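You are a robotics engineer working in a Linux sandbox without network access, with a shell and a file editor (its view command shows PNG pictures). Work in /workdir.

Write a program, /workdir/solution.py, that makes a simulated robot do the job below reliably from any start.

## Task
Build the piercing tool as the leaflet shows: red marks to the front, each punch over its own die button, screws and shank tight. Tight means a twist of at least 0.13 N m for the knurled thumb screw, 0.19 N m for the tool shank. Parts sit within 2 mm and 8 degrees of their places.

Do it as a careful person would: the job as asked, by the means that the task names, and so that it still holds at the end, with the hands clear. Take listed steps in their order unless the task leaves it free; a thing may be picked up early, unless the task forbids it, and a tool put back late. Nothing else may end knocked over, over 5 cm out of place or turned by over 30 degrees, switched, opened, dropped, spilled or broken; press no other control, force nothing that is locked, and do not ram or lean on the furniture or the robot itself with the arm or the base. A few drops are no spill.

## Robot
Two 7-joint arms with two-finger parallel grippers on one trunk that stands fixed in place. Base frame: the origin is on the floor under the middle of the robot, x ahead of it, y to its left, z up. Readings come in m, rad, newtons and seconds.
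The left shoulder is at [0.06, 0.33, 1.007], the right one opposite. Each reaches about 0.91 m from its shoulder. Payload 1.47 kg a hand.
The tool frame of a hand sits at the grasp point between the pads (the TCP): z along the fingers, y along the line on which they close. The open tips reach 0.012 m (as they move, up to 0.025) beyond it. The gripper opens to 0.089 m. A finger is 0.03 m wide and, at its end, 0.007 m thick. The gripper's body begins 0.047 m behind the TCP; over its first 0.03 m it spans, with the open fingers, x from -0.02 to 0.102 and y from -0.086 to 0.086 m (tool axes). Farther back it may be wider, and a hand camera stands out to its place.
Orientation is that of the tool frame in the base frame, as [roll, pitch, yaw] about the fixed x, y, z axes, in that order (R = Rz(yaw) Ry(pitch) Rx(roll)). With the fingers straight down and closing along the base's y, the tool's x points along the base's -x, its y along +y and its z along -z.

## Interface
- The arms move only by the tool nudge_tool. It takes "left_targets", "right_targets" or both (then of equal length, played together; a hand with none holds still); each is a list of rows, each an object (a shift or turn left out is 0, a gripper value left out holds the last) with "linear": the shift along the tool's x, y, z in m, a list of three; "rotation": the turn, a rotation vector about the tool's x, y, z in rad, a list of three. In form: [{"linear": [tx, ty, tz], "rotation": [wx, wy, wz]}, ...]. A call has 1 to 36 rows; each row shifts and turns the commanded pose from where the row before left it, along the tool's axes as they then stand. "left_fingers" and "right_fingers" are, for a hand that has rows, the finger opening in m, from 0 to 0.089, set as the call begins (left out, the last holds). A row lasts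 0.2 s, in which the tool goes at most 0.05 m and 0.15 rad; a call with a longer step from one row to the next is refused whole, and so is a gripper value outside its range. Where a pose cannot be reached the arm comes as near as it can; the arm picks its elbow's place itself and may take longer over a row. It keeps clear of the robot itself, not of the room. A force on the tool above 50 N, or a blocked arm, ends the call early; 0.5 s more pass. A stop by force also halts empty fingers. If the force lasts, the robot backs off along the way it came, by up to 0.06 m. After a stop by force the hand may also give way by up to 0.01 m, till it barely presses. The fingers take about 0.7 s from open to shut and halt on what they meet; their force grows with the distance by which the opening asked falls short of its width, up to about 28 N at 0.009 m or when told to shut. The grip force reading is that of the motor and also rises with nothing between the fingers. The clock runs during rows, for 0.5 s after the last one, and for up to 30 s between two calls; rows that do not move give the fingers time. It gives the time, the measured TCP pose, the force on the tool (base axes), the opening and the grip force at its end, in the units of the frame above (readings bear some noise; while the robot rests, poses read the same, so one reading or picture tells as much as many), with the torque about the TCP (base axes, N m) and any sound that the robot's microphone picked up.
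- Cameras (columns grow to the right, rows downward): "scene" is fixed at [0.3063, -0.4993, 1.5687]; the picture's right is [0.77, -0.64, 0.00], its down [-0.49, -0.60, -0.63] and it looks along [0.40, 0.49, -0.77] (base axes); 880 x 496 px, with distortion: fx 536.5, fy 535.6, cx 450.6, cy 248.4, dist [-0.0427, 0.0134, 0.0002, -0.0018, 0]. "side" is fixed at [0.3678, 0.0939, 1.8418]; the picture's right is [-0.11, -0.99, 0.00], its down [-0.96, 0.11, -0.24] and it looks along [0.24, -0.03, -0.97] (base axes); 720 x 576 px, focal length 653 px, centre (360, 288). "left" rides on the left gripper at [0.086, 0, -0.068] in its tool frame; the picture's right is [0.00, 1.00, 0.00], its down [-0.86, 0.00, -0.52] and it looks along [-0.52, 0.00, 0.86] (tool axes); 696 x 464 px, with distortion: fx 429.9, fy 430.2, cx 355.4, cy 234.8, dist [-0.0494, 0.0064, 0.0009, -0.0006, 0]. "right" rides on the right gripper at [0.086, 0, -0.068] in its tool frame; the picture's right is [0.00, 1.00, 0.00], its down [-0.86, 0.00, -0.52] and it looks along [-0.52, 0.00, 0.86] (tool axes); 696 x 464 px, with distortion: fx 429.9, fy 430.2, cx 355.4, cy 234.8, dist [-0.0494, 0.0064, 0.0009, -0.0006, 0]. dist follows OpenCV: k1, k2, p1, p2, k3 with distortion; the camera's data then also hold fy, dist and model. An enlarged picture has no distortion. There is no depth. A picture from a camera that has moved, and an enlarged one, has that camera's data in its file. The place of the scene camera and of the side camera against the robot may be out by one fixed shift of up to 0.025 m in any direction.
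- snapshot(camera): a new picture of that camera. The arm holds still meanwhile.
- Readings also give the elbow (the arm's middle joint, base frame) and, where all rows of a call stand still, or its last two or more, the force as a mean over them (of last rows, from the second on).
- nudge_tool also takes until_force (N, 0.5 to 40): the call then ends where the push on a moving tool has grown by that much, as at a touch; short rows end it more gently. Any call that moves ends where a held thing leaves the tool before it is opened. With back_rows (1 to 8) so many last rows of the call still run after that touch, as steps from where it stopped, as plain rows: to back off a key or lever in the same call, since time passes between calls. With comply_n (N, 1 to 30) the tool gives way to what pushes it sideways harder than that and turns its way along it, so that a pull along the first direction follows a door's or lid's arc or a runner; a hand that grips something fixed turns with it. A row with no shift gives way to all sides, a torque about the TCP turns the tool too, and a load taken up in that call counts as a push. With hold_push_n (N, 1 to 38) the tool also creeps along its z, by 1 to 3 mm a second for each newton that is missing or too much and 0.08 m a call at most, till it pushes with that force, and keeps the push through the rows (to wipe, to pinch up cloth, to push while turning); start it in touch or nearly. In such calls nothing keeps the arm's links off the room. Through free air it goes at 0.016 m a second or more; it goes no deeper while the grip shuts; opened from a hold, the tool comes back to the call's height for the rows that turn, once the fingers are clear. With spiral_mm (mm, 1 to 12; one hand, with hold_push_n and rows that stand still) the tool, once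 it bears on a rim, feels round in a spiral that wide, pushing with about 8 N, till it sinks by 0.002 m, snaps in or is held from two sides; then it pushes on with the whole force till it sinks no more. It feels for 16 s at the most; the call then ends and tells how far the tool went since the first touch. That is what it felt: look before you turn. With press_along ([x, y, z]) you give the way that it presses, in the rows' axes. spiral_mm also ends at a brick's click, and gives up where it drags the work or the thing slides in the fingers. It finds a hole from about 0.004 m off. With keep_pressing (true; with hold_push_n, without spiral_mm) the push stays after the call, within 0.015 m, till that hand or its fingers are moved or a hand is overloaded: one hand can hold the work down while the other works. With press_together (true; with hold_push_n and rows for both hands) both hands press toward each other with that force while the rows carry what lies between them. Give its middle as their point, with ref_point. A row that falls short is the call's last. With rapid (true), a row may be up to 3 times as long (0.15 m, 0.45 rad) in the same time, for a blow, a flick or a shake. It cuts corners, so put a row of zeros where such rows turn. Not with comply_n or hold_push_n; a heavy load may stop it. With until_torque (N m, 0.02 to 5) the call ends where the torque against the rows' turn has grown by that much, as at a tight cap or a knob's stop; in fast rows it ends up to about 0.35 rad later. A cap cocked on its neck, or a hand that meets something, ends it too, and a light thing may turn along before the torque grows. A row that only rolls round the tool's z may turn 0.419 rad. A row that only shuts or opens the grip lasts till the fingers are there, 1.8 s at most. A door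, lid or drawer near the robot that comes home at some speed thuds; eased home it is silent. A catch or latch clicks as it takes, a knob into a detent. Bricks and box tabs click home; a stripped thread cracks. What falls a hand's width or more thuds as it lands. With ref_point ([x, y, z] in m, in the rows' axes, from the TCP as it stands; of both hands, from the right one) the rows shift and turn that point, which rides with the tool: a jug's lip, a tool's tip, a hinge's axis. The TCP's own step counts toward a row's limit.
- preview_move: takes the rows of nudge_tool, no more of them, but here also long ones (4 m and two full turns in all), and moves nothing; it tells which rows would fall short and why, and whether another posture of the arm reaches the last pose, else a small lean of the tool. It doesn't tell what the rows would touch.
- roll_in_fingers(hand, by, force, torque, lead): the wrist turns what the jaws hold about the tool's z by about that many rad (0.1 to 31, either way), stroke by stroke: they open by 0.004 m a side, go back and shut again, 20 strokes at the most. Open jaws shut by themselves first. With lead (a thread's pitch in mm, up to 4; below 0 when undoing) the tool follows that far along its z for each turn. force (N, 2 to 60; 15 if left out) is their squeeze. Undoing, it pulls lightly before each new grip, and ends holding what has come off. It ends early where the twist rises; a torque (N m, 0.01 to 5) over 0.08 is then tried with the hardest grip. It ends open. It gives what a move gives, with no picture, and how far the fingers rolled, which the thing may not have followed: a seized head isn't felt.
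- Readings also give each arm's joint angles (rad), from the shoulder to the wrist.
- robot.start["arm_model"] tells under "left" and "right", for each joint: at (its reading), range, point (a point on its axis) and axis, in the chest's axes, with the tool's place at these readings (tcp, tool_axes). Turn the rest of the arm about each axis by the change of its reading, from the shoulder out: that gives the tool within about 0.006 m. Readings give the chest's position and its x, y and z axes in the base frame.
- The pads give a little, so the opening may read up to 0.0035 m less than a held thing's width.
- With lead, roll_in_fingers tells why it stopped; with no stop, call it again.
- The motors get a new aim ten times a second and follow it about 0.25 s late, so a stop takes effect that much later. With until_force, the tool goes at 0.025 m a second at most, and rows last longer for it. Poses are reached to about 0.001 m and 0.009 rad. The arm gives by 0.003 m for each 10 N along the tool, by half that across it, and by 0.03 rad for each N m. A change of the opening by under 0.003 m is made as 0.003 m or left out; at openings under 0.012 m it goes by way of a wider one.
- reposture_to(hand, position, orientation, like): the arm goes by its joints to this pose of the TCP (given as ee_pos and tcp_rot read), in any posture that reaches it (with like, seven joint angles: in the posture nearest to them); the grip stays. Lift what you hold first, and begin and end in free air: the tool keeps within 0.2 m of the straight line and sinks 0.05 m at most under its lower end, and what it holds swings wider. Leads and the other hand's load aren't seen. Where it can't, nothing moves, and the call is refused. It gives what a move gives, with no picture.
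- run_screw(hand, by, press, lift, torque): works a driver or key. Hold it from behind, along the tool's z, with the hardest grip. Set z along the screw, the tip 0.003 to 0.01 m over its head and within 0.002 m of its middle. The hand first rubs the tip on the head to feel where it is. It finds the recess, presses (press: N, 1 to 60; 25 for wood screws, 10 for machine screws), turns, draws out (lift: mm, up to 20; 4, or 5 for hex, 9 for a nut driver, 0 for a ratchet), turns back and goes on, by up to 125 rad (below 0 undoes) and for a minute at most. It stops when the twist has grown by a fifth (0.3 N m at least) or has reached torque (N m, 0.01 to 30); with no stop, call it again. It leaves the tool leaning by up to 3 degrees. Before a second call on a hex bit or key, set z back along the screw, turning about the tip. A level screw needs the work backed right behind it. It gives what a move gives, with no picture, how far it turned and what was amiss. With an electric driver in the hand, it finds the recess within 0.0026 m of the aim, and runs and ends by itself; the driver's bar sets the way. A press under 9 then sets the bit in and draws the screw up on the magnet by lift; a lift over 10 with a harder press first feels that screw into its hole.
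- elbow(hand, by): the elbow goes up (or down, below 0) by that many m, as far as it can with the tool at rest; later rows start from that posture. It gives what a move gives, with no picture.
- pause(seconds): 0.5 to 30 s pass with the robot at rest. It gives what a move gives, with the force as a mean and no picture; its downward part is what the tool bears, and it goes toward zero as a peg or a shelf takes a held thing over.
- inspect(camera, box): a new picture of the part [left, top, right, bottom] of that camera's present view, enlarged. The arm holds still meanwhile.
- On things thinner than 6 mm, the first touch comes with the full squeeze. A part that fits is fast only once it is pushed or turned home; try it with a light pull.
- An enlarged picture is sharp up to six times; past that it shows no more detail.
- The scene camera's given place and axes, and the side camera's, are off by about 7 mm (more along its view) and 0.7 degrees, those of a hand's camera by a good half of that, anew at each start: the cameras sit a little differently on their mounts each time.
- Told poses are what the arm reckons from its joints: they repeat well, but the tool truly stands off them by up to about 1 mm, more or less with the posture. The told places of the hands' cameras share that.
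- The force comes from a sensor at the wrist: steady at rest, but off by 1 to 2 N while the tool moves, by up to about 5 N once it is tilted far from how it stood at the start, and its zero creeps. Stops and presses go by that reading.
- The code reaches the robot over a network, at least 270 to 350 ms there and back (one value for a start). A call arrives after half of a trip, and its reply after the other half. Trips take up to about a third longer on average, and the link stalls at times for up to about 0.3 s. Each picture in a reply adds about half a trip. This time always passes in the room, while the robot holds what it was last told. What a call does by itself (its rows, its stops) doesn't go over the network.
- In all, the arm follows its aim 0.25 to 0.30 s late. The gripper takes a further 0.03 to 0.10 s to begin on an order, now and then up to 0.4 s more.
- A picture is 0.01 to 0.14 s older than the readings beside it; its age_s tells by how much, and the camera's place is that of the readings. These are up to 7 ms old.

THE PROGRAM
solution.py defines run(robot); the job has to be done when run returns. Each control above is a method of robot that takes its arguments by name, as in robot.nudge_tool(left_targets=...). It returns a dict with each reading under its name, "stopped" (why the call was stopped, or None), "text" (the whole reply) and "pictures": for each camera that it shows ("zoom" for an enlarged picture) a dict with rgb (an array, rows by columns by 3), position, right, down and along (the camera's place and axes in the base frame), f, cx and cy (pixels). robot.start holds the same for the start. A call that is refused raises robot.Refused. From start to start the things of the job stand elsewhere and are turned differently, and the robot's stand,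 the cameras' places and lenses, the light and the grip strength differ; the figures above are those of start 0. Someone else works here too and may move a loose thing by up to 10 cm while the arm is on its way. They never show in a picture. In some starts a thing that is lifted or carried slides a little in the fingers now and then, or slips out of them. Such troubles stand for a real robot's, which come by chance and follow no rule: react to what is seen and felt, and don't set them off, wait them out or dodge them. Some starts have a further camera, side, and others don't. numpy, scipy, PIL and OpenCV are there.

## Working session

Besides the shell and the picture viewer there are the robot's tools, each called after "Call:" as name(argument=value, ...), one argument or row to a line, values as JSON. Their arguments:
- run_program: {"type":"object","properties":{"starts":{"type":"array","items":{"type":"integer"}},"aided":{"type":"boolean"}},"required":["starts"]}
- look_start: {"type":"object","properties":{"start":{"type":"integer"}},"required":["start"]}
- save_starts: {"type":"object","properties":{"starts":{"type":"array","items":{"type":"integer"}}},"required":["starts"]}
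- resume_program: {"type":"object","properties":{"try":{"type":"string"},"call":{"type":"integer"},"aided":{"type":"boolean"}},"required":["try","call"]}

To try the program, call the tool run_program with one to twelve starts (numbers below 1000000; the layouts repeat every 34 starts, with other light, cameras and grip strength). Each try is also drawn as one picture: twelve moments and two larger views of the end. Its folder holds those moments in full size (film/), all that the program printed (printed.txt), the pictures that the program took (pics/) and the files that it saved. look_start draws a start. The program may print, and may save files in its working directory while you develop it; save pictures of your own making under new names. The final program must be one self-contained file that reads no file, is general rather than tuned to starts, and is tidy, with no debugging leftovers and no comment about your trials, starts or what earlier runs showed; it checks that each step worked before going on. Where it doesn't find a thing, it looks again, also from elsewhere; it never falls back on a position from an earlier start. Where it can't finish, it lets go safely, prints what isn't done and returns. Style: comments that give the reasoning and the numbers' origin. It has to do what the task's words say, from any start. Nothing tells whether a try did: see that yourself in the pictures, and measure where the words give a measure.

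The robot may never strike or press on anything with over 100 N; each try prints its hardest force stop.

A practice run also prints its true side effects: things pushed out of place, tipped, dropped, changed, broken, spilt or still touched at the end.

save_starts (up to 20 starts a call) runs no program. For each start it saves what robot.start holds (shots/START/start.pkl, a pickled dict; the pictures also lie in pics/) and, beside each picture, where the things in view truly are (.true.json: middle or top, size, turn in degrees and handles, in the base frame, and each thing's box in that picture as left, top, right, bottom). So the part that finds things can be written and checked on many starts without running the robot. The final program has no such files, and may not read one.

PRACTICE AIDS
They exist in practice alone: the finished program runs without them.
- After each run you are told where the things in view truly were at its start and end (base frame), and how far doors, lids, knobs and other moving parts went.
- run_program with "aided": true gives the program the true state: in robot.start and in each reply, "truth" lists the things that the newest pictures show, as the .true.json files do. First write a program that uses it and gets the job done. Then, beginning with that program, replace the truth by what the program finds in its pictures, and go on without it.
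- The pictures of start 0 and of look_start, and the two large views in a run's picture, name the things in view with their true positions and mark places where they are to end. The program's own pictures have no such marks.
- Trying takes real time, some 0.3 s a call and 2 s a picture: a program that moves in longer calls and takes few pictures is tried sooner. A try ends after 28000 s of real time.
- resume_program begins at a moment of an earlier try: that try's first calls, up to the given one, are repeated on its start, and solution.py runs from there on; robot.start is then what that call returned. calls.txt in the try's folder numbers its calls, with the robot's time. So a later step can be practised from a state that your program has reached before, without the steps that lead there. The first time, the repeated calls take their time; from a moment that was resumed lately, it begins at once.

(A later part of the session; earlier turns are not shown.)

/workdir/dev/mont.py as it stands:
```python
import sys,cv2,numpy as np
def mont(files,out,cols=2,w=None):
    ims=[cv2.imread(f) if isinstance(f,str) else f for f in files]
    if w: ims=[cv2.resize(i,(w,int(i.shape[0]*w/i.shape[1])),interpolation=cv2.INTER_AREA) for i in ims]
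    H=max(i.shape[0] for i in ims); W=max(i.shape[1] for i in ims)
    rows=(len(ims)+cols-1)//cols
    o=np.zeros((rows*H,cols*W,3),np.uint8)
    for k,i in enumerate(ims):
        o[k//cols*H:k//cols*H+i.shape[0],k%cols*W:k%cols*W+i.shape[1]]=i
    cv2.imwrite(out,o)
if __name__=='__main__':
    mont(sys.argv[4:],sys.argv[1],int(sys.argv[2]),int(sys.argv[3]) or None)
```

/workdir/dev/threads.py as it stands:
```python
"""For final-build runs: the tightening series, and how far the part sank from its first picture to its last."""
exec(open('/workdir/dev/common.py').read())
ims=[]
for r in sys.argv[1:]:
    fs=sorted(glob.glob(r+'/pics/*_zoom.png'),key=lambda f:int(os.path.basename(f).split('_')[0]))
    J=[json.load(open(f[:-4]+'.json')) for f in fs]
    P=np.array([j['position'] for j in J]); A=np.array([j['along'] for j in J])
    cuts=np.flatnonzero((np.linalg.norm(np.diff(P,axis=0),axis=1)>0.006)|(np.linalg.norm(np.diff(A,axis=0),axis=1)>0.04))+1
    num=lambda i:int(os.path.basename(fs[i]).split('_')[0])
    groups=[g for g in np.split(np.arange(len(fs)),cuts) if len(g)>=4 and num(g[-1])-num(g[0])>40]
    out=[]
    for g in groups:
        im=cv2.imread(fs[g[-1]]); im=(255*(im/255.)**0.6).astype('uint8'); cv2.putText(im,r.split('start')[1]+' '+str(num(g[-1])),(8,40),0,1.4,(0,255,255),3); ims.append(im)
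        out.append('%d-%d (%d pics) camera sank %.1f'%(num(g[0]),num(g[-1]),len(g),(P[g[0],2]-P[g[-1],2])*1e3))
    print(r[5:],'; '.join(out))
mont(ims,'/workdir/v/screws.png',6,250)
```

```bash
cd /workdir && cat src/g_plans.py
```

```text
# ---------------------------------------------------------------- planning
# On each side, the fingers come down past a part with this much room, and let go by that much.
ROOM, RELEASE = 4 * MM, 2.5 * MM
# The cost of a hand that clears its surroundings sideways by no more than so many mm.
TIGHTNESS = {7: 0, 4: 0.5, 2: 2, 1: 6}
# A part is set down on the way if that saves more than this.
DETOUR = 6
# How far a part may slide down in the fingers and still be held.
SLIDE = 20 * MM
# The turn that finishes a threaded part; no stroke is shorter.
LAST_STROKE = 45 * DEG
# For pushing: the shut hand, its fingertips, and the axes that it may have.
SHUT_HAND = hand_points(0)
FINGERTIPS = np.vstack([solid.surface(3 * MM) for solid in finger_solids(0)[:6]])
POKING = leaning(AZIMUTHS[::3, None], np.array([-35, -20, 0, 20, 35, 45, 53]) * DEG).reshape(-1, 3, 3)
# For getting at a fallen part: any axes, with the line on which the fingers close aslant if need be.
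ATTITUDES = np.array([turn(heading * DEG * EZ) @ turn(slant * DEG * EX) @ leaning(0., lean * DEG)
                      for heading in range(0, 360, 12) for slant in (0, -11, 11, -22, 22)
                      for lean in (-30, -15, 0, 10, 20, 30, 40, 50, 58)])

# tool: the hand's pose in the part's frame. drop: how far above the place the hand has to stop.
Carry = namedtuple('Carry', 'cost arm tool width place drop')
# The same, by a grip that is only good for laying the part down again.
Fetch = namedtuple('Fetch', Carry._fields)
# way: the hand's motion in the room, step by step. end: where that should leave the part.
Push = namedtuple('Push', 'cost arm tool gap way end')
# The same, with the fingertips bearing down on the part.
Drag = namedtuple('Drag', Push._fields)
Stroke = namedtuple('Stroke', 'cost arm tool width angle')


def cheapest(plans):
    return min((plan for plan in plans if np.isfinite(plan.cost)), key=lambda plan: plan.cost, default=None)


def strain(arm, tools, rise=0.1):
    """The cost of tool poses for an arm's last joint, for its reach there and that much higher, and for the fence."""
    spare = np.minimum(arm.spare_reach(tools), arm.spare_reach(shifted(tools, EZ * rise)))
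    twist, room = np.abs(arm.twist(tools)), arm.fence_room(tools)
    cost = (np.maximum(35 * MM - np.array([spare, room]), 0) ** 2).sum(0) / (14 * MM) ** 2 + (twist / (100 * DEG)) ** 4
    # What has been tried in vain is better done another way.
    for tried in arm.tried:
        cost = cost + 5 * ((np.linalg.norm(tools[..., :2, 3] - tried[:2, 3], axis=-1) < 15 * MM)
                           & (np.abs(tools[..., :3, :3] - tried[:3, :3]).max((-2, -1)) < 0.3))
    return np.where((spare > 4 * MM) & (room > 0) & (twist < 158 * DEG) & (tools[..., 2, 2] < -0.4), cost, np.inf)


def rising(tools):
    """The way up, for each unit of height, that keeps the pads in their own planes and so clear of what they span."""
    across = tools[..., :3, 1]
    return (EZ - across[..., 2:] * across) / (1 - across[..., 2:] ** 2)


def crowding(relief, tools, points, allowed=0.0):
    """The cost of tool poses for want of room, and how far they must stay above their places."""
    costs, rises = np.full(len(tools), np.inf), np.zeros(len(tools))
    # A few of the points are enough to rule out most poses.
    left = np.flatnonzero(relief.rise(tools, points[::11], 1) <= allowed)
    for clearance, tightness in TIGHTNESS.items():
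        rise = np.maximum(relief.rise(tools[left], points, clearance) + 0.9 * MM, 0)
        cost = np.where(rise <= allowed, tightness + rise / (6 * MM), np.inf)
        better = cost < costs[left]
        costs[left[better]], rises[left[better]] = cost[better], rise[better]
        left = left[costs[left] > tightness]
    return costs, rises


class Planner:
    """Ways to move one part, with all else as it stands.

    Costs come as arrays by arm, azimuth and grip. held: the grip that a hand has on it now.
    choice: the grips to choose from, in place of the part's own.
    """

    def __init__(self, arms, scene, part, held=None, choice=None):
        self.arms, self.scene, self.part, self.relief = arms, scene, part, scene.relief(part)
        self.held, self.upright = held, tilt_of(part.frame) < 30 * DEG
        tools, widths, costs = zip(*choice or part.grips + part.side_grips * (not self.upright) + [held] * bool(held))
        self.tools = pose(axes=turn(np.outer(AZIMUTHS, EZ)))[:, None] @ np.array(tools)
        self.widths, self.costs = np.array(widths), np.transpose(costs)
        # Turning a part that fits several ways round is stepping through the azimuths. A punch
        # or a plate is kept the way round that it came, as long as that is known.
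        price = 4 if (part.is_punch or part.is_plate) and not part.fallen else 0.2
        self.steps = {step: price * (step > 0) for step in range(0, ROUND, ROUND // part.turns)}

    def holding(self, frame, room=ROOM, drop=0.0, rise=None, every=1):
        """For the part at that pose: the costs of every so many grips, and how far it must stay above."""
        tools, suited = frame @ self.tools, np.isfinite(self.costs) & (np.arange(len(self.widths)) % every == 0)
        costs, rises = np.full((2,) + suited.shape, np.inf), np.zeros(suited.shape)
        # Unless told otherwise, it has to be lifted over the pillars.
        rise = rise or self.scene.base.frame[2, 3] + (PILLAR_HEIGHT + 12) * MM + SLIDE - frame[2, 3]
        costs[:, suited] = [strain(arm, tools[suited], rise) for arm in self.arms]
        for width in np.unique(self.widths[np.isfinite(costs).any((0, 1))]):
            chosen = np.isfinite(costs).any(0) & (self.widths == width)
            crowded, rises[chosen] = crowding(self.relief, tools[chosen], hand_points(width, width + 2 * room), drop)
            costs[:, chosen] += crowded
        return costs, rises

    def any_turn(self, putting):
        return np.min([np.roll(putting, -step, 1) + price for step, price in self.steps.items()], 0)

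    def carry(self, taking, place, putting, rises):
        """The best single grip, given the costs at both ends."""
        plans = []
        for step, price in self.steps.items():
            total = self.costs + taking + np.roll(putting, -step, 1) + price
            arm, row, column = np.unravel_index(total.argmin(), total.shape)
            turned = place._replace(frame=place.frame @ at_mm(yaw=AZIMUTHS[step]))
            plans.append(Carry(total.min(), self.arms[arm], self.tools[row, column], self.widths[column],
                               turned, rises[(row + step) % ROUND, column]))
        return min(plans, key=lambda plan: plan.cost)

    def next_move(self, distrust):
        """The plan for the part's next move. distrust: the cost of seating it by the grip that it is held by."""
        seat = self.scene.seat_of(self.part)
        seating, rises = self.holding(seat.frame, RELEASE, seat.drop)
        # A punch is best let go with its tip in the stripper, which it enters by 7 mm; else it may hit the rim.
        seating += 3 * (rises > 6.5 * MM) * self.part.is_punch
        if self.held:
            taking = np.full(seating.shape, np.inf)
            taking[[bool(arm.load) for arm in self.arms], 0, -1] = 0
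            seating[..., -1] += distrust
        else:
            taking = self.holding(self.part.frame)[0]
        plans = [self.carry(taking, seat, seating + (0 if self.is_read(self.part.frame) else np.inf), rises)]
        # No detour can do better than the cheapest grips at both ends.
        if plans[0].cost < min((self.costs + seating).min() + taking.min(), seating.min() + 3) + DETOUR:
            return plans[0]
        places = list(self.resting_places())
        stops = [self.holding(place.frame, ROOM, place.drop) for place in places]
        # What is still to come after each stop, by way of two more stops at the most.
        rest = [DETOUR + np.where(rises > 0, np.inf, self.costs + costs + self.any_turn(seating)).min()
                if self.is_read(place.frame) else np.inf for place, (costs, rises) in zip(places, stops)]
        for _ in range(2):
            onward = np.min([self.any_turn(costs) + cost for (costs, _), cost in zip(stops, rest)], 0)
            rest = [min(cost, DETOUR + np.where(rises > 0, np.inf, self.costs + costs + onward).min())
                    for (costs, rises), cost in zip(stops, rest)]
        plans += [self.carry(taking, place, costs + min(cost, 100 if self.held else np.inf), rises)
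                  for place, (costs, rises), cost in zip(places, stops, rest)]
        # A plate is pushed first, and a small part fetched into the open, if it is hard to take where it is.
        at_once = 2 * (self.costs + taking).min() if cheapest(plans) else np.inf
        if not self.held and at_once > 2.5 * DETOUR:
            plans = ([push for push in self.first_pushes() if push.cost < at_once] or plans if self.part.is_plate
                     else plans + list(self.fetches(places, np.array(rest))))
        if self.held and cheapest(plans) is None:
            plans = list(self.last_resorts(taking))
        if cheapest(plans) is None:
            raise Trouble('no hand can get at it')
        return cheapest(plans)

    def is_read(self, frame):
        """Only a button's top shows well how it is turned, so it is stood up and looked at before it is put in."""
        return not self.part.shape.lines or tilt_of(frame) < 30 * DEG

    def resting_places(self):
        """Places to leave the part for a new grip: upright, and if need be on its side or as it lies."""
        part, postures = self.part, []
        # The pads may reach below a button that is turned over, and below a plate in a grip
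        # that was not chosen for the table. Being squat, these bear a short drop.
        drop = 7 * MM * bool(part.shape.lines and not self.upright) + 12 * MM * bool(part.is_plate and self.held)
        if part.stands:
            yield from self.free_spots(pose(), np.arange(0, 360 / part.turns, 15 if part.is_plate else 30), drop)
        else:
            yield self.scene.tray_place(part)
        if not part.is_plate:
            postures = [] if self.upright else [part.grounded(part.frame[:3, :3])]
            if abs(part.frame[2, 2]) > 0.3 and (postures or self.held):
                postures += [part.posture(part.lies, roll) for roll in (90, 270)[:1 + bool(part.shape.lines)]]
        for posture in postures:
            yield from self.free_spots(posture, range(0, 360, 30), (10 if self.held else 4) * MM + drop)

    def last_resorts(self, taking):
        """Ways to set a held part on the table aslant, so that it topples: best from low down, away from the edge."""
        for lean in (-30, 0, 25, 50):
            posture = self.part.grounded(leaning(0., lean * DEG) @ self.held.tool[:3, :3].T)
            for place in self.free_spots(posture, range(0, 360, 30), 20 * MM):
                costs, rises = self.holding(place.frame, ROOM, place.drop)
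                fall = carry(posture, self.part.shape.middle)[2] / (3 * MM) + 5 * (place.frame[0, 2] < 0)
                yield self.carry(taking, place, costs + fall, rises)

    def free_spots(self, posture, yaws, drop):
        """Free, level places near the robot, on the table or for a plate on rails: a few for each yaw."""
        scene, part = self.scene, self.part
        supports = [scene.rack, scene.things['stand']] * part.is_plate
        support = Relief([solid for thing in supports for solid in thing.solids], scene.table)
        others = scene.relief(part, *supports)
        points = np.unique(carry(posture, part.shape.skin) * [1, 1, 0], axis=0)
        # A part that can roll is left well inside the table's edge.
        front, left = scene.base.frame[:2, 3] + [(10 if part.is_plate else 65) * MM - FRONT_EDGE, FENCE - 30 * MM]
        spots = np.array(list(product(np.arange(front, front + 0.2, 0.01), np.arange(left - 0.9, left, 0.01), [0])))
        for yaw in np.multiply(yaws, DEG):
            places = pose(spots, turn(yaw * EZ))
            corners = spots[:, None] + carry(at_mm(yaw=yaw) @ posture, part.shape.hull)
            places = places[(corners[..., 0].min(1) > front) & (corners[..., 1].max(1) < left)]
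            places = places[others.rise(places, points, 12 if part.is_plate else 35) < scene.table + MM]
            # It lies firmly if each of its outer quarters is borne at the same height.
            places[:, 2, 3] = support.rise(places, points, 4)
            for signs in product((-1, 1), repeat=2):
                quarter = (points[:, :2] * signs > 0.3 * points[:, :2].max(0)).all(1)
                places = places[support.rise(places, points[quarter], 0) > -MM] if part.is_plate else places
            # The nearest ones for the left arm, for both, and for the right.
            for y in (0.35, 0.2, 0.05, -0.25):
                if len(places):
                    place = places[np.linalg.norm(places[:, :2, 3] - [0.2, y], axis=1).argmin()]
                    places = places[np.linalg.norm(places[:, :3, 3] - place[:3, 3], axis=1) > 0.05]
                    yield Place(place @ posture, None, 0.0, drop)

    def pinches(self):
        """The best few ways to get hold of a small part at all: anywhere along it, askew or by its ends."""
        part, axis = self.part, self.part.frame[:3, 2]
        skin = carry(part.frame, np.vstack([solid.surface(4 * MM) for solid in part.shape.solids]))
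        axes = ATTITUDES[np.isfinite([strain(arm, pose(part.middle, ATTITUDES)) for arm in self.arms]).any(0)]
        ups = rising(axes)
        # The part as each hand has it, at the end of its way down and before.
        passing = np.hstack([(skin - part.middle - height * ups[:, None]) @ axes for height in (0, 7 * MM, 16 * MM)])
        # Askew, the pads have to turn it before they hold it.
        skew = np.arcsin(np.abs(axes[:, :, 1] @ axis))
        awkward = 3 * np.sin(2 * skew) ** 2 + skew + 6 * axes[:, 2, 1] ** 2 + 0.5 * (axes[:, 2, 0] < 0)
        found = []
        # A point of its axis is to lie within the pads, by a margin from their ends and from their sides.
        for along, margin, aside in product(np.array([-4, 0, 4] if part.shape.lines else [-19, -10, 0, 10, 19]) * MM,
                                            np.array([1.7, 2.6, 4, 6.5]) * MM, (-1, -0.5, 0, 0.5, 1)):
            point = along * axis @ axes
            x, z = point[:, 0] - aside * (15 * MM - margin), point[:, 2] + margin
            within = (np.abs(passing[..., 0] - x[:, None]) < 18 * MM) & (passing[..., 2] < z[:, None] + 3 * MM)
            low, high = (pick(passing[..., 1], axis=1, where=within, initial=limit)
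                         for pick, limit in ((np.min, 1), (np.max, -1)))
            widths = np.clip(np.ceil((high - low) / (2 * MM) - 1.2) * 2 * MM, 6 * MM, 0.1)
            places = np.stack([x, (low + high) / 2, z - tip_reach(widths)], 1)
            off_balance = abs(along - (skin.mean(0) - part.middle) @ axis)
            found.append((pose(part.middle + (axes @ places[..., None])[..., 0], axes), widths,
                          awkward + 8 * MM / margin + (off_balance / (18 * MM)) ** 2))
        tools, widths, costs = map(np.concatenate, zip(*found))
        costs = costs + np.array([strain(arm, tools) for arm in self.arms]) + np.where(widths < 0.075, 0, np.inf)
        for width in np.unique(widths[np.isfinite(costs).any(0)]):
            # The fingers reach farther as they close on a part that turns between them.
            points = hand_points(width + 2 * ROOM, width, min(width, 2 * part.shape.solids[0].half[0]))
            for height in (0, 25 * MM):
                chosen = np.isfinite(costs).any(0) & (widths == width)
                at = shifted(tools[chosen], height * rising(tools[chosen]))
                costs[:, chosen] += crowding(self.relief, at, points)[0] / (1 + 3 * (height > 0))
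        best = np.column_stack(np.unravel_index(costs.argsort(None)[:30], costs.shape))
        return [(costs[arm, index], self.arms[arm], inverse(part.frame) @ tools[index], widths[index])
                for arm, index in best if np.isfinite(costs[arm, index])]

    def fetches(self, places, rest):
        """Ways to bring a small part to one of these places, from each of which so much is still to do."""
        frames = np.array([place.frame for place in places])
        # Such a grip is too unsure to stand it up by; it is laid down as it lies, or else on its side.
        as_it_lies, on_its_side = frames[:, 2, :3] @ self.part.frame[2, :3] > 0.99, abs(frames[:, 2, 2]) < 0.3
        turning = np.select([as_it_lies, on_its_side], [0, 5], np.inf)
        rest = rest + np.where([place.guide is None for place in places], turning, np.inf)
        for cost, arm, tool, width in self.pinches():
            crowded, rises = crowding(self.relief, frames @ tool, hand_points(width + 2 * ROOM), 4 * MM)
            costs = cost + strain(arm, frames @ tool) + crowded + rest
            yield Fetch(costs.min(), arm, tool, width, places[costs.argmin()], rises[costs.argmin()])

    def pokes(self, frame, point, ahead):
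        """The few best ways to stand the shut fingertips just outside a plate's side, at that point of its top edge."""
        tips = FINGERTIPS @ np.swapaxes(POKING, 1, 2)
        tools = []
        for height in (self.scene.table + 3 * MM, point[2] - 4.5 * MM):
            rise = height - tips[..., 2].min(1)
            lead = np.where(tips[..., 2] + rise[:, None] < point[2] + 2 * MM, tips @ ahead, -np.inf).argmax(1)
            place = point - 5 * MM * ahead - tips[np.arange(len(tips)), lead]
            tools.append(pose(np.c_[place[:, :2], rise], POKING))
        tools = np.concatenate(tools)
        # A low, upright finger pushes best.
        costs = (np.array([strain(arm, tools) for arm in self.arms]) + 3 + 2 * tools[:, 2, 2]
                 + 2 * (np.arange(len(tools)) >= len(POKING)) + (tools[:, 2, 0] < 0))
        chosen = np.isfinite(costs).any(0)
        around = Relief([solid.moved(frame) for solid in self.part.shape.solids], 0.0)
        costs[:, chosen] += np.maximum(*[crowding(relief, tools[chosen], SHUT_HAND)[0]
                                         for relief in (self.relief, around)])
        best = np.column_stack(np.unravel_index(costs.argsort(None)[:4], costs.shape))
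        return [(costs[arm, tool], self.arms[arm], tools[tool]) for arm, tool in best if np.isfinite(costs[arm, tool])]

    def pushes(self, frame):
        """Ways to slide a plate from that pose, with the shut fingertips against one of its sides.

        Friction under it resists turning as if it acted at about 0.7 of the way to the
        corners. So a push at a point of the plate moves it along an arc.
        """
        body, table = self.part.shape.solids[0], self.scene.table
        points, floor = body.surface(6 * MM), on_floor(frame, table)
        sunk = max(self.relief.rise(frame, points, 0), 0)
        front, left = self.scene.base.frame[:2, 3] + [-0.17, FENCE - 60 * MM]
        front, left = min(front, frame[0, 3] - MM), max(left, frame[1, 3])
        for heading, share in product(np.arange(4) * 90 * DEG, (-0.75, -0.4, 0, 0.4, 0.75)):
            ahead, aside = turn(heading * EZ)[:, :2].T
            contact = (share * aside - ahead + 2 * EZ) * body.half
            pokes = self.pokes(frame, carry(frame, contact), floor[:3, :3] @ ahead)
            for force in [ahead + slant * aside for slant in (-0.25, 0, 0.25) if pokes]:
                spin = np.cross(contact, force)[2] / (0.7 * np.hypot(*body.half[:2])) ** 2
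                scale = 10 * MM / np.linalg.norm(force + spin * np.cross(EZ, contact))
                step, frames = floor @ pose(scale * force, turn(scale * spin * EZ)) @ inverse(floor), [frame]
                while len(frames) < 14 and abs(len(frames) * scale * spin) < 70 * DEG:
                    moved = step @ frames[-1]
                    # A leaning plate rides up on what it leans on; any higher step stops it.
                    rise = self.relief.rise(moved, points, 1) - sunk
                    if rise > 4.5 * MM or moved[0, 3] < front or moved[1, 3] > left:
                        break
                    frames.append(shifted(moved, EZ * max(rise, 0)))
                way = np.array([carry(moved, contact) - carry(frame, contact) for moved in frames]) * [1, 1, 0]
                way[1:] += 5 * MM * floor[:3, :3] @ ahead
                costs = []
                for cost, arm, tool in pokes:
                    hands = pose(tool[:3, 3] + way, tool[:3, :3])
                    costs.append(cost + np.maximum.accumulate(
                        strain(arm, hands) + crowding(self.relief, hands, SHUT_HAND)[0]))
                for count in range(2, len(frames), 2):
                    cost, (_, arm, tool) = min(zip(np.array(costs)[:, count], pokes), key=lambda pair: pair[0])
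                    # Pushed off what it leans on, it falls flat.
                    flat = on_floor(frames[count], table)
                    end = flat if self.relief.rise(flat, points, 0) < MM else frames[count]
                    # Riding up on the rack may drag that along.
                    cost = DETOUR + cost / 2 + 0.2 * count + (frames[count] - frame)[2, 3] / (2 * MM)
                    if np.isfinite(cost):
                        yield Push(cost, arm, inverse(frame) @ tool, 0, pose(way[1:count + 1]), end)

    def presses(self, frame):
        """Ways to stand both fingertips on a plate's top, as far apart as it allows: tools, gaps and costs by arm."""
        body = self.part.shape.solids[0]
        azimuths, leans, x, y = np.array([*product(AZIMUTHS, np.array([20, 35, 45, 53]) * DEG,
                                                   (-0.55, 0, 0.55), (-0.5, 0, 0.5))]).T
        axes, points = leaning(azimuths, leans), np.c_[x, y, x * 0 + 1] * body.half
        # The tips' outer edges stay 5 mm inside the outline.
        spread = ((body.half - np.abs(points) - 5 * MM) / (np.abs(axes[:, :, 1]) + 1e-9))[:, :2].min(1)
        gaps = np.minimum(np.floor((2 * spread - 12 * MM) / (15 * MM)) * 15 * MM, OPEN)
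        corners = np.c_[x * 0 - 15.5 * MM, x * 0, tip_reach(gaps) + 1.5 * MM]
        tools = frame @ body.frame @ pose(points - (axes @ corners[..., None])[..., 0], axes)
        costs = np.array([strain(arm, tools) for arm in self.arms]) + np.where(gaps > 0, 0, np.inf)
        stud = Relief([solid.moved(frame) for solid in self.part.shape.solids[1:]], 0.0)
        for gap in np.unique(gaps[np.isfinite(costs).any(0)]):
            chosen = np.isfinite(costs).any(0) & (gaps == gap)
            costs[:, chosen] += np.maximum(*[crowding(relief, tools[chosen], hand_points(gap))[0]
                                             for relief in (self.relief, stud)])
        chosen = np.isfinite(costs).any(0)
        return tools[chosen], gaps[chosen], costs[:, chosen]

    def drags(self, frame):
        """Ways to draw a plate over the table under the fingertips; unlike a push, that can also bring it nearer.

        The table holds it back at its corners. The tips have half as much hold again,
        but turn it by a shorter lever.
        """
        body, (tools, gaps, pressing) = self.part.shape.solids[0], self.presses(frame)
        points, radius = body.surface(6 * MM) + 3 * MM * EZ, np.hypot(*body.half[:2])
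        front, left = self.scene.base.frame[:2, 3] + [-0.17, FENCE - 30 * MM]
        front, left = min(front, frame[0, 3] - MM), max(left, carry(frame, points)[:, 1].max() + MM)
        steps, motions = np.arange(1, 13)[:, None], [(0 * EX, -5 * DEG), (0 * EX, 5 * DEG)]
        motions += product(turn(np.outer(AZIMUTHS[::3], EZ)) @ EX * 10 * MM, np.array([0, -2, 2, -5, 5]) * DEG)
        for shift, spin in motions * bool(len(tools)):
            ways = pose(frame[:3, 3] + steps * shift, turn(steps * spin * EZ)) @ pose(-frame[:3, 3])
            frames = ways @ frame
            inside = (frames[:, 0, 3] > front) & ((frames[:, 1, :3] @ points.T).max(1) + frames[:, 1, 3] < left)
            sliding = np.maximum.accumulate(crowding(self.relief, frames, points)[0] + np.where(inside, 0, np.inf))
            grip = (np.hypot(np.linalg.norm(shift), spin * radius ** 2 / (gaps / 2 + 3 * MM))
                    / np.hypot(np.linalg.norm(shift), spin * radius))
            hands = ways[:, None] @ tools
            costs = np.maximum.accumulate([[strain(arm, row, 30 * MM) for arm in self.arms] for row in hands])
            costs = np.maximum(costs, pressing) + np.where(grip < 1.5, 4 * grip, np.inf)
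            for count in np.flatnonzero(np.isfinite(sliding + costs.min((1, 2))) & (steps[:, 0] % 2 == 0)):
                arm, best = np.unravel_index(costs[count].argmin(), pressing.shape)
                passing = crowding(self.relief, hands[:count + 1, best], hand_points(gaps[best]))[0].max()
                cost = DETOUR + (costs[count].min() + passing) / 2 + sliding[count] + 0.1 * count
                if np.isfinite(cost):
                    yield Drag(cost, self.arms[arm], inverse(frame) @ tools[best], gaps[best], ways[:count + 1],
                               frames[count])

    def slides(self, frame):
        """A plate that lies flat on the table is dragged if that can be done, and any other is pushed."""
        flat = carry(frame, self.part.shape.solids[0].surface(np.inf))[:, 2].max() < self.scene.table + 17 * MM
        return flat and list(self.drags(frame)) or self.pushes(frame)

    def first_pushes(self):
        """Pushes that leave the plate where it can be taken, at once or after two more at the most."""
        grips = self.tools[np.isfinite(self.costs)][::5]

        def promise(chain):
            tools = chain[2] @ grips
            return chain[0] - 100 * max(np.minimum(arm.spare_reach(tools), arm.fence_room(tools)).max()
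                                        for arm in self.arms)
        # A chain is its cost, its first push and the pose that it ends at; of those that end alike, one is kept.
        chains, seen = [(0, None, self.part.frame)], set()
        for _ in range(3):
            longer = sorted(((cost + push.cost, first or push, push.end) for cost, first, frame in chains
                             for push in self.slides(frame)), key=lambda chain: -chain[0])
            cells = {tuple(np.rint([*chain[2][:2, 3] / (15 * MM), yaw_of(chain[2]) / (10 * DEG)])): chain
                     for chain in longer}
            chains = [chain for cell, chain in cells.items() if cell not in seen]
            seen.update(cells)
            plans = [first._replace(cost=DETOUR + cost + 2 * (self.costs + self.holding(frame, every=5)[0]).min())
                     for cost, first, frame in chains]
            if cheapest(plans):
                break
            chains = sorted(chains, key=promise)[:20]
        return plans

    def touch(self):
        """The arm, and its pose in the part's frame, that stand the shut fingertips' edge on the part's top."""
        axes = leaning(AZIMUTHS[3:16, None], np.arange(20, 55, 5) * DEG)
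        tools = pose(2 * self.part.shape.middle * EZ - axes @ [-15.5 * MM, 0, tip_reach(0) + 0.5 * MM], axes)
        poses = shifted(self.part.frame @ tools, EZ * 3 * MM).reshape(-1, 4, 4)
        # A hand that is there already is preferred. It needs room to turn a step either way.
        costs = [strain(arm, poses) + 3 * arm.parked + np.linalg.norm((poses - arm.aim)[:, :3, :3], axis=(1, 2))
                 for arm in self.arms] + crowding(self.relief, poses, SHUT_HAND)[0]
        costs = ndimage.maximum_filter1d(costs.reshape((2,) + axes.shape[:2]), 3, axis=1)
        arm, row, column = np.unravel_index(costs.argmin(), costs.shape)
        if np.isinf(costs.min()):
            raise Trouble('no hand has room to press it')
        return self.arms[arm], tools[row, column]

    def stroke(self, seat, shortest, longest=np.pi):
        """The best way to turn a part clockwise by an angle between these, right down in its seat."""
        steps = np.flatnonzero(AZIMUTHS < longest + DEG)
        costs = 0.5 * self.costs + self.holding(seat, rise=35 * MM)[0]
        # A stroke is as good as the worst of its poses, and short ones cost time.
        total = np.maximum.accumulate([np.roll(costs, step, 1) for step in steps])[1:]
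        total += 12 / AZIMUTHS[steps[1:], None, None, None]
        total[AZIMUTHS[steps[1:]] < shortest - DEG] = np.inf
        step, arm, row, column = np.unravel_index(total.argmin(), total.shape)
        return Stroke(total.min(), self.arms[arm], self.tools[row, column], self.widths[column], AZIMUTHS[step + 1])
```

```bash
cd /workdir && P=runs/081_start110/pics; python3 dev/mont.py v/f110b.png 3 480 $P/353_left.png $P/358_zoom.png $P/360_zoom.png $P/362_zoom.png $P/365_zoom.png $P/376_left.png; sed -n 312,334p runs/081_start110/calls.txt | tr '\n' ';'; cat dev/falls.py; cat dev/dry.py | head -70
```

```text
312 730.6 s inspect;313 733.4 s nudge_tool;314 733.7 s inspect;315 736.3 s nudge_tool;316 736.6 s inspect;317 738.9 s nudge_tool;318 739.3 s inspect;319 747.2 s nudge_tool;320 747.5 s inspect;321 749.0 s nudge_tool;322 751.1 s nudge_tool;323 751.4 s inspect;324 753.6 s nudge_tool;325 755.4 s nudge_tool;326 757.5 s nudge_tool;327 759.3 s elbow;328 764.8 s nudge_tool;329 765.8 s nudge_tool;330 767.1 s nudge_tool;331 769.0 s nudge_tool;332 771.0 s nudge_tool;333 771.4 s snapshot;334 782.1 s nudge_tool;"""Random resting poses of dropped parts on the true layouts."""
exec(open('/workdir/dev/dry.py').read().split("def dry(")[0])
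load_job('runs/028_start1',33)
def note(*a,**k): pass
JOBS={}
def staged(s,k):
    if s not in JOBS:
        r=Fake(pickle.load(open(f'/workdir/shots/{s}/start.pkl','rb'))); job=Job(r); r.bind(job); true_scene(job.scene,s)
        JOBS[s]=job,{n:t.frame.copy() for n,t in job.scene.things.items()}
    job,frames=JOBS[s]; sc=job.scene; r=job.robot; job.held=None
    for n,f in frames.items(): sc.things[n].frame=f.copy()
    for a in job.arms: a.load=None; a.tried=[]; a.read(r.reply('x',0)); a.aim=a.tool; a.straighten(); a.fence=sc.base.frame[1,3]+FENCE
    for i,p in enumerate(sc.parts):
        p.done=p.seated=i<k; p.fallen=False; p.on_tray=i>=k and not p.is_plate; p.ghosts=[]
        if i<k: p.frame=shifted(sc.seat_of(p).frame,-EZ*p.thread)
    return job,sc.parts[k]
def fall(seed,plates=False):
    rng=np.random.default_rng(seed); s=int(rng.integers(17))
    ks=[i for i,p in enumerate(leaflet_steps_cached) if p.is_plate==plates]; job,part=staged(s,int(rng.choice(ks))); sc=job.scene
    a,b=part.middle[:2],sc.seat_of(part).frame[:2,3]; rel=sc.relief(part)
    while True:
        p=a+(b-a)*np.clip(rng.uniform(-0.25,1.3),0,1); way=rng.normal(size=2)*rng.choice([0.025,0.06],p=[0.7,0.3])
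        yaw=rng.uniform(0,2*np.pi)
        tilt,roll=(0,0) if plates else part.rests[rng.integers(len(part.rests))] if part.shape.lines and rng.random()<0.3 else (rng.choice([0,180]),0) if part.shape.lines else part.rests[-1] if 'u' not in sys.argv or part.reversible else (180,0)
        if plates: yaw=yaw_of(part.frame)+wrap(-np.pi/2-yaw_of(part.frame))*rng.random()+rng.normal()*0.3
        post_=at_mm(yaw=yaw)@part.posture(tilt,roll); pts=part.shape.skin
        for share in np.arange(1,0.3,-0.03):
            f=shifted(post_,np.r_[p+share*way,0]); f=shifted(f,EZ*rel.rise(f,pts,0))
            w=carry(f,pts); low=w[:,2].min(); cells=((w[:,:2]-rel.CORNER)/MM).astype(int); under=rel.widened[0][cells[:,0],cells[:,1]]
            if (under>low-1.5*MM).mean()>(0.5 if plates else 0.8) and sc.is_on_table(carry(f,part.shape.middle)):
                part.frame=f; part.fallen=tilt>0; part.on_tray=False; return job,part,s
leaflet_steps_cached=leaflet_steps()
def topview(job,part,extra=()):
    rel=job.scene.relief(); h=rel.widened[0]; im=np.clip((h-0.74)*2200+40,0,255).astype(np.uint8); im=cv2.cvtColor(im,cv2.COLOR_GRAY2BGR)
    for pts,col in [(carry(part.frame,part.shape.skin),(0,0,255))]+list(extra):
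        for c in ((pts[:,:2]-rel.CORNER)/MM).astype(int): cv2.circle(im,(int(c[1]),int(c[0])),1,col,-1)
    y=int((job.scene.base.frame[1,3]+0.75)*1000); lo=y-520 if not part.is_plate else y-200
    return im[230:680,lo:lo+720][::-1,::-1].copy()
"""Kinematic dry run of the whole job on the true layouts: no vision, arm by least joint motion."""
exec(open('/workdir/dev/common.py').read())
def truth(s):
    T={}
    for f in glob.glob(f'/workdir/shots/{s}/pics/*.true.json'):
        for t in json.load(open(f))['things']: T.setdefault(t['name'],t)
    return T
def true_scene(sc,s):
    T=truth(s); b=T['round die button']; L=pickle.load(open('/workdir/dev/layouts.pkl','rb'))[s]
    sc.table=0.7392; sc.base.frame=pose([0.7107,np.round((L['base'][1,3]-0.03)*20)/20+0.03,0.7612],turn(-EZ*np.pi/2)); sc.things['leaflet'].frame=L['leaflet']
    tray=pose(b['centre'],turn(EZ*b['yaw']*DEG))@at_mm(75,109,0); tray[2,3]=0.7632; sc.things['tray'].frame=tray
    for p in sc.parts:
        if not p.is_plate: p.frame=sc.tray_place(p).frame
    lev=lambda t,z: pose([*t['centre'][:2],z],turn(EZ*t['yaw']*DEG))
    sc.things['rack'].frame=lev(T['packing plate'],sc.table)@at_mm(y=128); sc.things['stand'].frame=lev(T['backing plate'],sc.table)
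    for p in sc.parts:
        if p.is_plate:
            t=T[p.name]; rel=sc.relief(); best=None
            for a in range(0,360,5):
                f=pose(np.array(t['centre'])-EZ*0.0008,turn(t['tilt']*DEG*turn(a*DEG*EZ)@EX)@turn(EZ*t['yaw']*DEG))@pose(-p.shape.middle)
                r=rel.rise(f,p.shape.skin,0)
                if best is None or r<best[0]: best=r,f
            p.frame=best[1]
class Fake:
    Refused=KeyError
    def __init__(s,start): s.start=start; s.q={}; s.cmd={}; s.gap={'left':OPEN,'right':OPEN}; s.n=0; s.t=0; s.ymax=np.zeros(2); s.calls={}; s.bad=[]; s.width=0
    def bind(s,job):
        s.job=job; s.arm={a.name:a for a in job.arms}
        for a in job.arms: s.q[a.name]=a.joints; s.cmd[a.name]=a.kinematics(a.joints)[0]
    def reply(s,k,dt):
        s.n+=1; s.t+=dt+0.9; s.calls[k]=s.calls.get(k,0)+1; r={'stopped':None}
        for h,a in s.arm.items():
            t=a.kinematics(s.q[h])[0]
            r.update({h+'_ee_pos':t[:3,3],h+'_tcp_rot':Rotation.from_matrix(t[:3,:3]).as_euler('xyz'),h+'_wrist_force':np.zeros(3),h+'_ft_torque':np.zeros(3),h+'_finger_gap':s.gap[h],h+'_joint angles':s.q[h]})
        return r
    def ik(s,h,goal,shares,q=None,damp=1e-3):
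        a=s.arm[h]; q=s.q[h] if q is None else q
        for share in shares:
            t,J,p=a.kinematics(q); m=np.r_[goal[:3,3]-t[:3,3],turn_vector(goal[:3,:3]@t[:3,:3].T)]
            q=np.clip(q+share*J.T@np.linalg.solve(J@J.T+damp*np.eye(6),m),*a.ranges)
        s.q[h]=q
        if p[3:5,1].max()>max(s.ymax.max()+0.002,a.fence-0.10) and s.n>4: s.bad.append((s.n,'y',sys._getframe(1).f_code.co_name,[f.name for f in traceback.extract_stack()[-6:-3]]))
        s.ymax=np.maximum(s.ymax,p[3:5,1]); return np.abs(m).max()
    def nudge_tool(s,**k):
        h='left' if 'left_targets' in k else 'right'; rows=k[h+'_targets']
        if h+'_fingers' in k: s.gap[h]=k[h+'_fingers'] or s.width*(s.gap[h]<0.08)
        for r in rows:
            assert np.linalg.norm(r['linear'])<=0.05 and np.linalg.norm(r['rotation'])<=0.15,r
            s.cmd[h]=s.cmd[h]@pose(r['linear'],turn(r['rotation'])); m=s.ik(h,s.cmd[h],(0.2,0.4,0.7,1,1,1),damp=5e-4)
        m=s.ik(h,s.cmd[h],(1,)*8)
        if m>1e-3: s.bad.append((s.n,h,round(m,4)))
        return s.reply('nudge',0.2*len(rows))
    def elbow(s,hand,by):
        a=s.arm[hand]; z=lambda q:a.kinematics(q)[2][3,2]
        for _ in range(200):
            q=s.q[hand]; n=np.linalg.svd(a.kinematics(q)[1])[2][-1]*0.03; best=max((q+n,q-n),key=z)
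            if z(best)<z(q)+1e-4: break
            s.ik(hand,s.cmd[hand],(1,1),best)
        return s.reply('elbow',0.5)
    def reposture_to(s,hand,position,orientation,like):
        s.cmd[hand]=pose(position,Rotation.from_euler('xyz',orientation).as_matrix()); s.ik(hand,s.cmd[hand],(0.3,)*6+(1,)*6,np.array(like,float))
        return s.reply('reposture',4)
def dry(s,verbose=False,seed=0):
    t0=time.time()
    ref=load_job('runs/028_start1',33)
    r=Fake(pickle.load(open(f'/workdir/shots/{s}/start.pkl','rb'))); job=Job(r); r.bind(job); sc=job.scene; true_scene(sc,s)
    for a in job.arms: a.read(r.reply('x',0)); a.aim=a.tool; a.straighten(); a.fence=sc.base.frame[1,3]+FENCE
    out=[]
    def note(*a,**k):
        if SLIDES:
```

View /workdir/v/f110b.png

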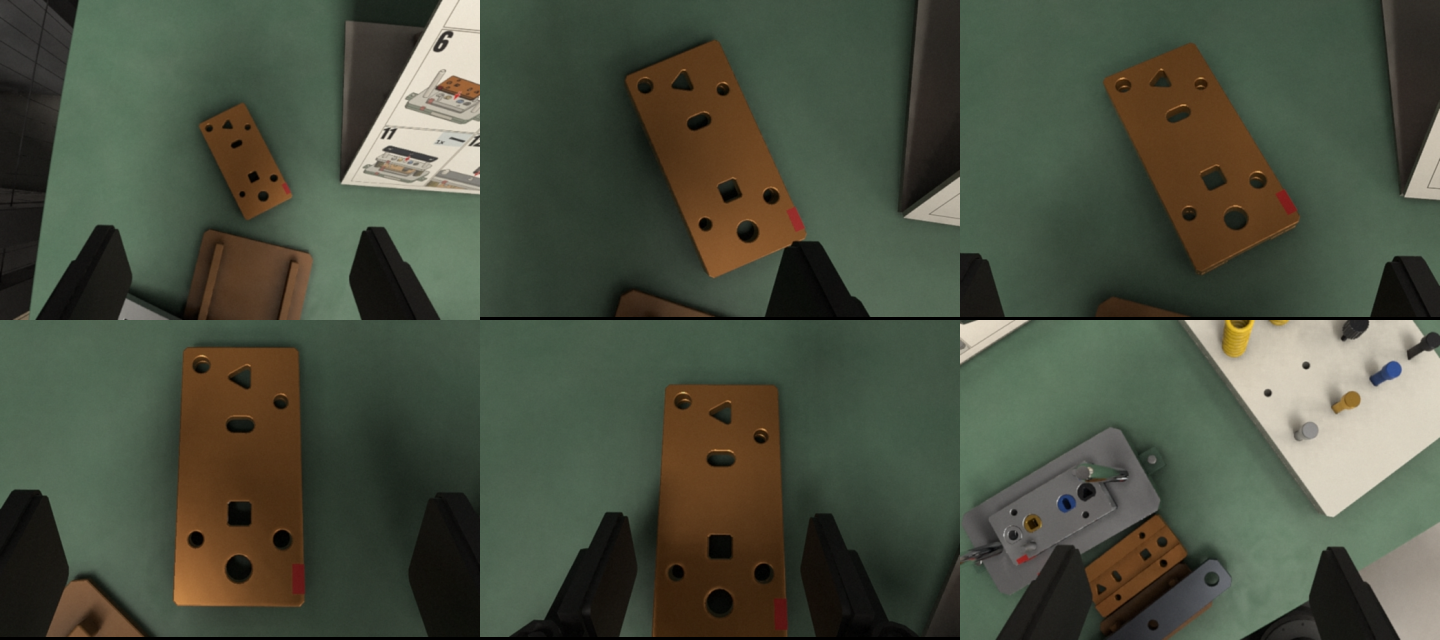

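```bash
cd /workdir && cp solution.py dev/final_081.py && cp -r src dev/src_081 && python3 dev/threads.py runs/081_start120 runs/081_start144; P=runs/081_start110/pics; python3 dev/mont.py v/under.png 2 800 $P/379_zoom.png $P/383_zoom.png $P/389_zoom.png $P/391_zoom.png; sed -n 70,110p dev/dry.py; cat dev/state.sh; ls dev/m9*.py | tail -2; cat dev/m94.py dev/m93.py
```

```text
081_start120 376-501 (11 pics) camera sank 4.8; 549-645 (9 pics) camera sank 6.2; 890-941 (6 pics) camera sank 6.8
081_start144 426-497 (7 pics) camera sank 6.4; 546-616 (7 pics) camera sank 3.4; 849-896 (6 pics) camera sank 6.5
        if SLIDES:
            if a[0]=='TROUBLE' and 'moved' not in str(a[2]): out.append('%s %s %s'%(a[1],a[2],getattr(job,'last','')))
        elif a[0] in('no route','TROUBLE') or verbose and a[0] in sc.things or a[0] in sc.things and (float(a[1].split()[1 if 'PUSH' in a[1] or 'FETCH' in a[1] else 0])>6): out.append(' '.join(map(str,a))[:150])
    globals()['note']=note
    job.sight=lambda *a:None; job.line_up=lambda part,plan,*a:plan.place.frame; job.measure_held=lambda *a:None; job.locate=lambda part,*a:part.frame
    Arm.look=lambda *a,**k:None
    if SLIDES:
        rng=np.random.default_rng(100*SLIDES+s); left={}
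        def line_up(part,plan,*a):
            if left.setdefault(part.name,int(rng.integers(1,3)))>0 and rng.random()<0.7:
                left[part.name]-=1; arm=plan.arm; was=arm.tool@job.in_hand; pinch=carry(arm.tool,EZ*(tip_reach(arm.gap)-4*MM))
                sw=rng.choice([0,1,1])*rng.uniform(-16,16); sl=rng.choice([0,1,1])*rng.uniform(0,9)
                now=shifted(turned_about(was,pinch,sw*DEG*arm.tool[:3,1]),-EZ*sl*MM); part.frame,job.in_hand=now,inverse(arm.tool)@now; job.last=(part.name,round(sw),round(sl))
            job.check_grip(plan)
            return plan.place.frame
        job.line_up=line_up
    take=job.take
    def take2(part,plan): r.width=plan.width; take(part,plan)
    job.take=take2
    set_down=job.set_down
    def set_down2(part,plan): job.toppling=1; set_down(part,plan); job.toppling=0
    job.set_down=set_down2
    def find(part):
        if SLIDES and 1*DEG<tilt_of(part.frame)<179*DEG and abs(tilt_of(part.frame)-part.lies*DEG)>DEG and part.frame[2,3]<sc.table+0.06 and getattr(job,'toppling',0):
            up=part.frame[:3,2]; head=np.arctan2(up[1],up[0]); out.append('toppled %s from %.0f'%(part.name,tilt_of(part.frame)/DEG))
            part.frame=pose([*part.middle[:2],sc.table],turn(EZ*(yaw_of(part.frame) if part.is_plate else head)))@(pose() if part.is_plate else part.posture(part.lies,90))
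        part.fallen|=tilt_of(part.frame)>30*DEG; job.toppling=0
        arm=min(job.arms,key=lambda arm:np.linalg.norm(part.middle-arm.shoulder)-0.04*(arm is job.arm))
        job.view_from(arm,np.r_[part.middle[:2],sc.table],0.33)
        for aside,lean in ((-0.07,31),(0.07,31),(0,55)): job.view_from(arm,part.middle+aside*EY,0.25 if part.is_plate else 0.2,0,lean)
    job.find=find
    job.map_plates=lambda:[job.view_from(job.left,np.r_[t,sc.table],0.38,-job.left.bearing(np.r_[t,0])/DEG,38 if t[0]>0.75 else 31) for t in sc.base.frame[:2,3]+MAP_SPOTS['left']]
    def tighten(part):
        seat=shifted(sc.seat_of(part).frame,-EZ*part.thread); st=Planner(job.arms,sc,part).stroke(seat,LAST_STROKE); arm=st.arm; part.frame=seat
        job.reach_for(part,arm,st.tool,st.width+2*ROOM); q0=arm.joints
        for k in range(12):
            for a,b in ((0,st.angle),(st.angle,0)): arm.follow([pose(seat[:3,3],turn(-x*EZ)@seat[:3,:3])@st.tool for x in a+(b-a)*eased(st.angle/0.145)])
        if verbose: out.append('stroke %s %.0f %s %s'%(arm.name,st.angle/DEG,q0,arm.joints))
        job.withdraw(arm,0.03)
    job.tighten=tighten
    centre=job.centre
#!/bin/bash
# usage: state.sh RUN N  -> dev/st.py
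cd /workdir; python3 -c "
import sys,zlib,base64
print('STATE=',base64.b64encode(zlib.compress(open('$1/state_%04d.pkl'%$2,'rb').read())))" > dev/st.py
dev/m93.py
dev/m94.py
import sys; sys.argv=['x']
exec(open('/workdir/dev/dry.py').read().split("if __name__")[0])
r=Fake(pickle.load(open(f'/workdir/shots/24/start.pkl','rb'))); job=Job(r); a=job.right
plain=np.array([-0.11,-0.625,0.09,2.464,0.07,1.04,-0.06])
for name,q in (('refused',[-0.356,0.136,0.824,1.813,2.587,-0.754,-2.339]),('ok',[-1.087,0.637,1.744,1.859,2.29,-0.846,-2.772]),('refused',[2.3,0.2,-2.17,2.07,0.28,0.95,-0.42]),('ok',[1.01,-0.41,-0.83,2.47,0.38,0.3,-0.92])):
    print(name)
    for s in np.linspace(0,1,7):
        t,_,p=a.kinematics(np.array(q)+s*(plain-q)); print('  ',fs(t),p[3])
print(a.ranges)
import sys; sys.argv=['x','slide2']
exec(open('/workdir/dev/dry.py').read().split("if __name__")[0])
orig=Arm.route
def route(s,goal,relief,points,sink=0.0):
    if s.name=='right' and s.robot.n==65:
        for retreat,sway in product((0,0.06,0.14),np.array([0,-8,8,-16,16,-24,24,-34,34])*DEG):
            path=s.path_over(goal,relief,points,sway,retreat)+[goal]; r=s.rehearse(path+s.path(goal,shifted(goal,-EZ*sink)))
            if r:
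                mid=[s.rehearse(path[:k]) for k in range(4,len(path),3)]
                print(retreat,round(sway/DEG),r); [print('     ',m and m[0]) for m in mid]
        raise SystemExit
    return orig(s,goal,relief,points,sink)
Arm.route=route
dry(10)
```

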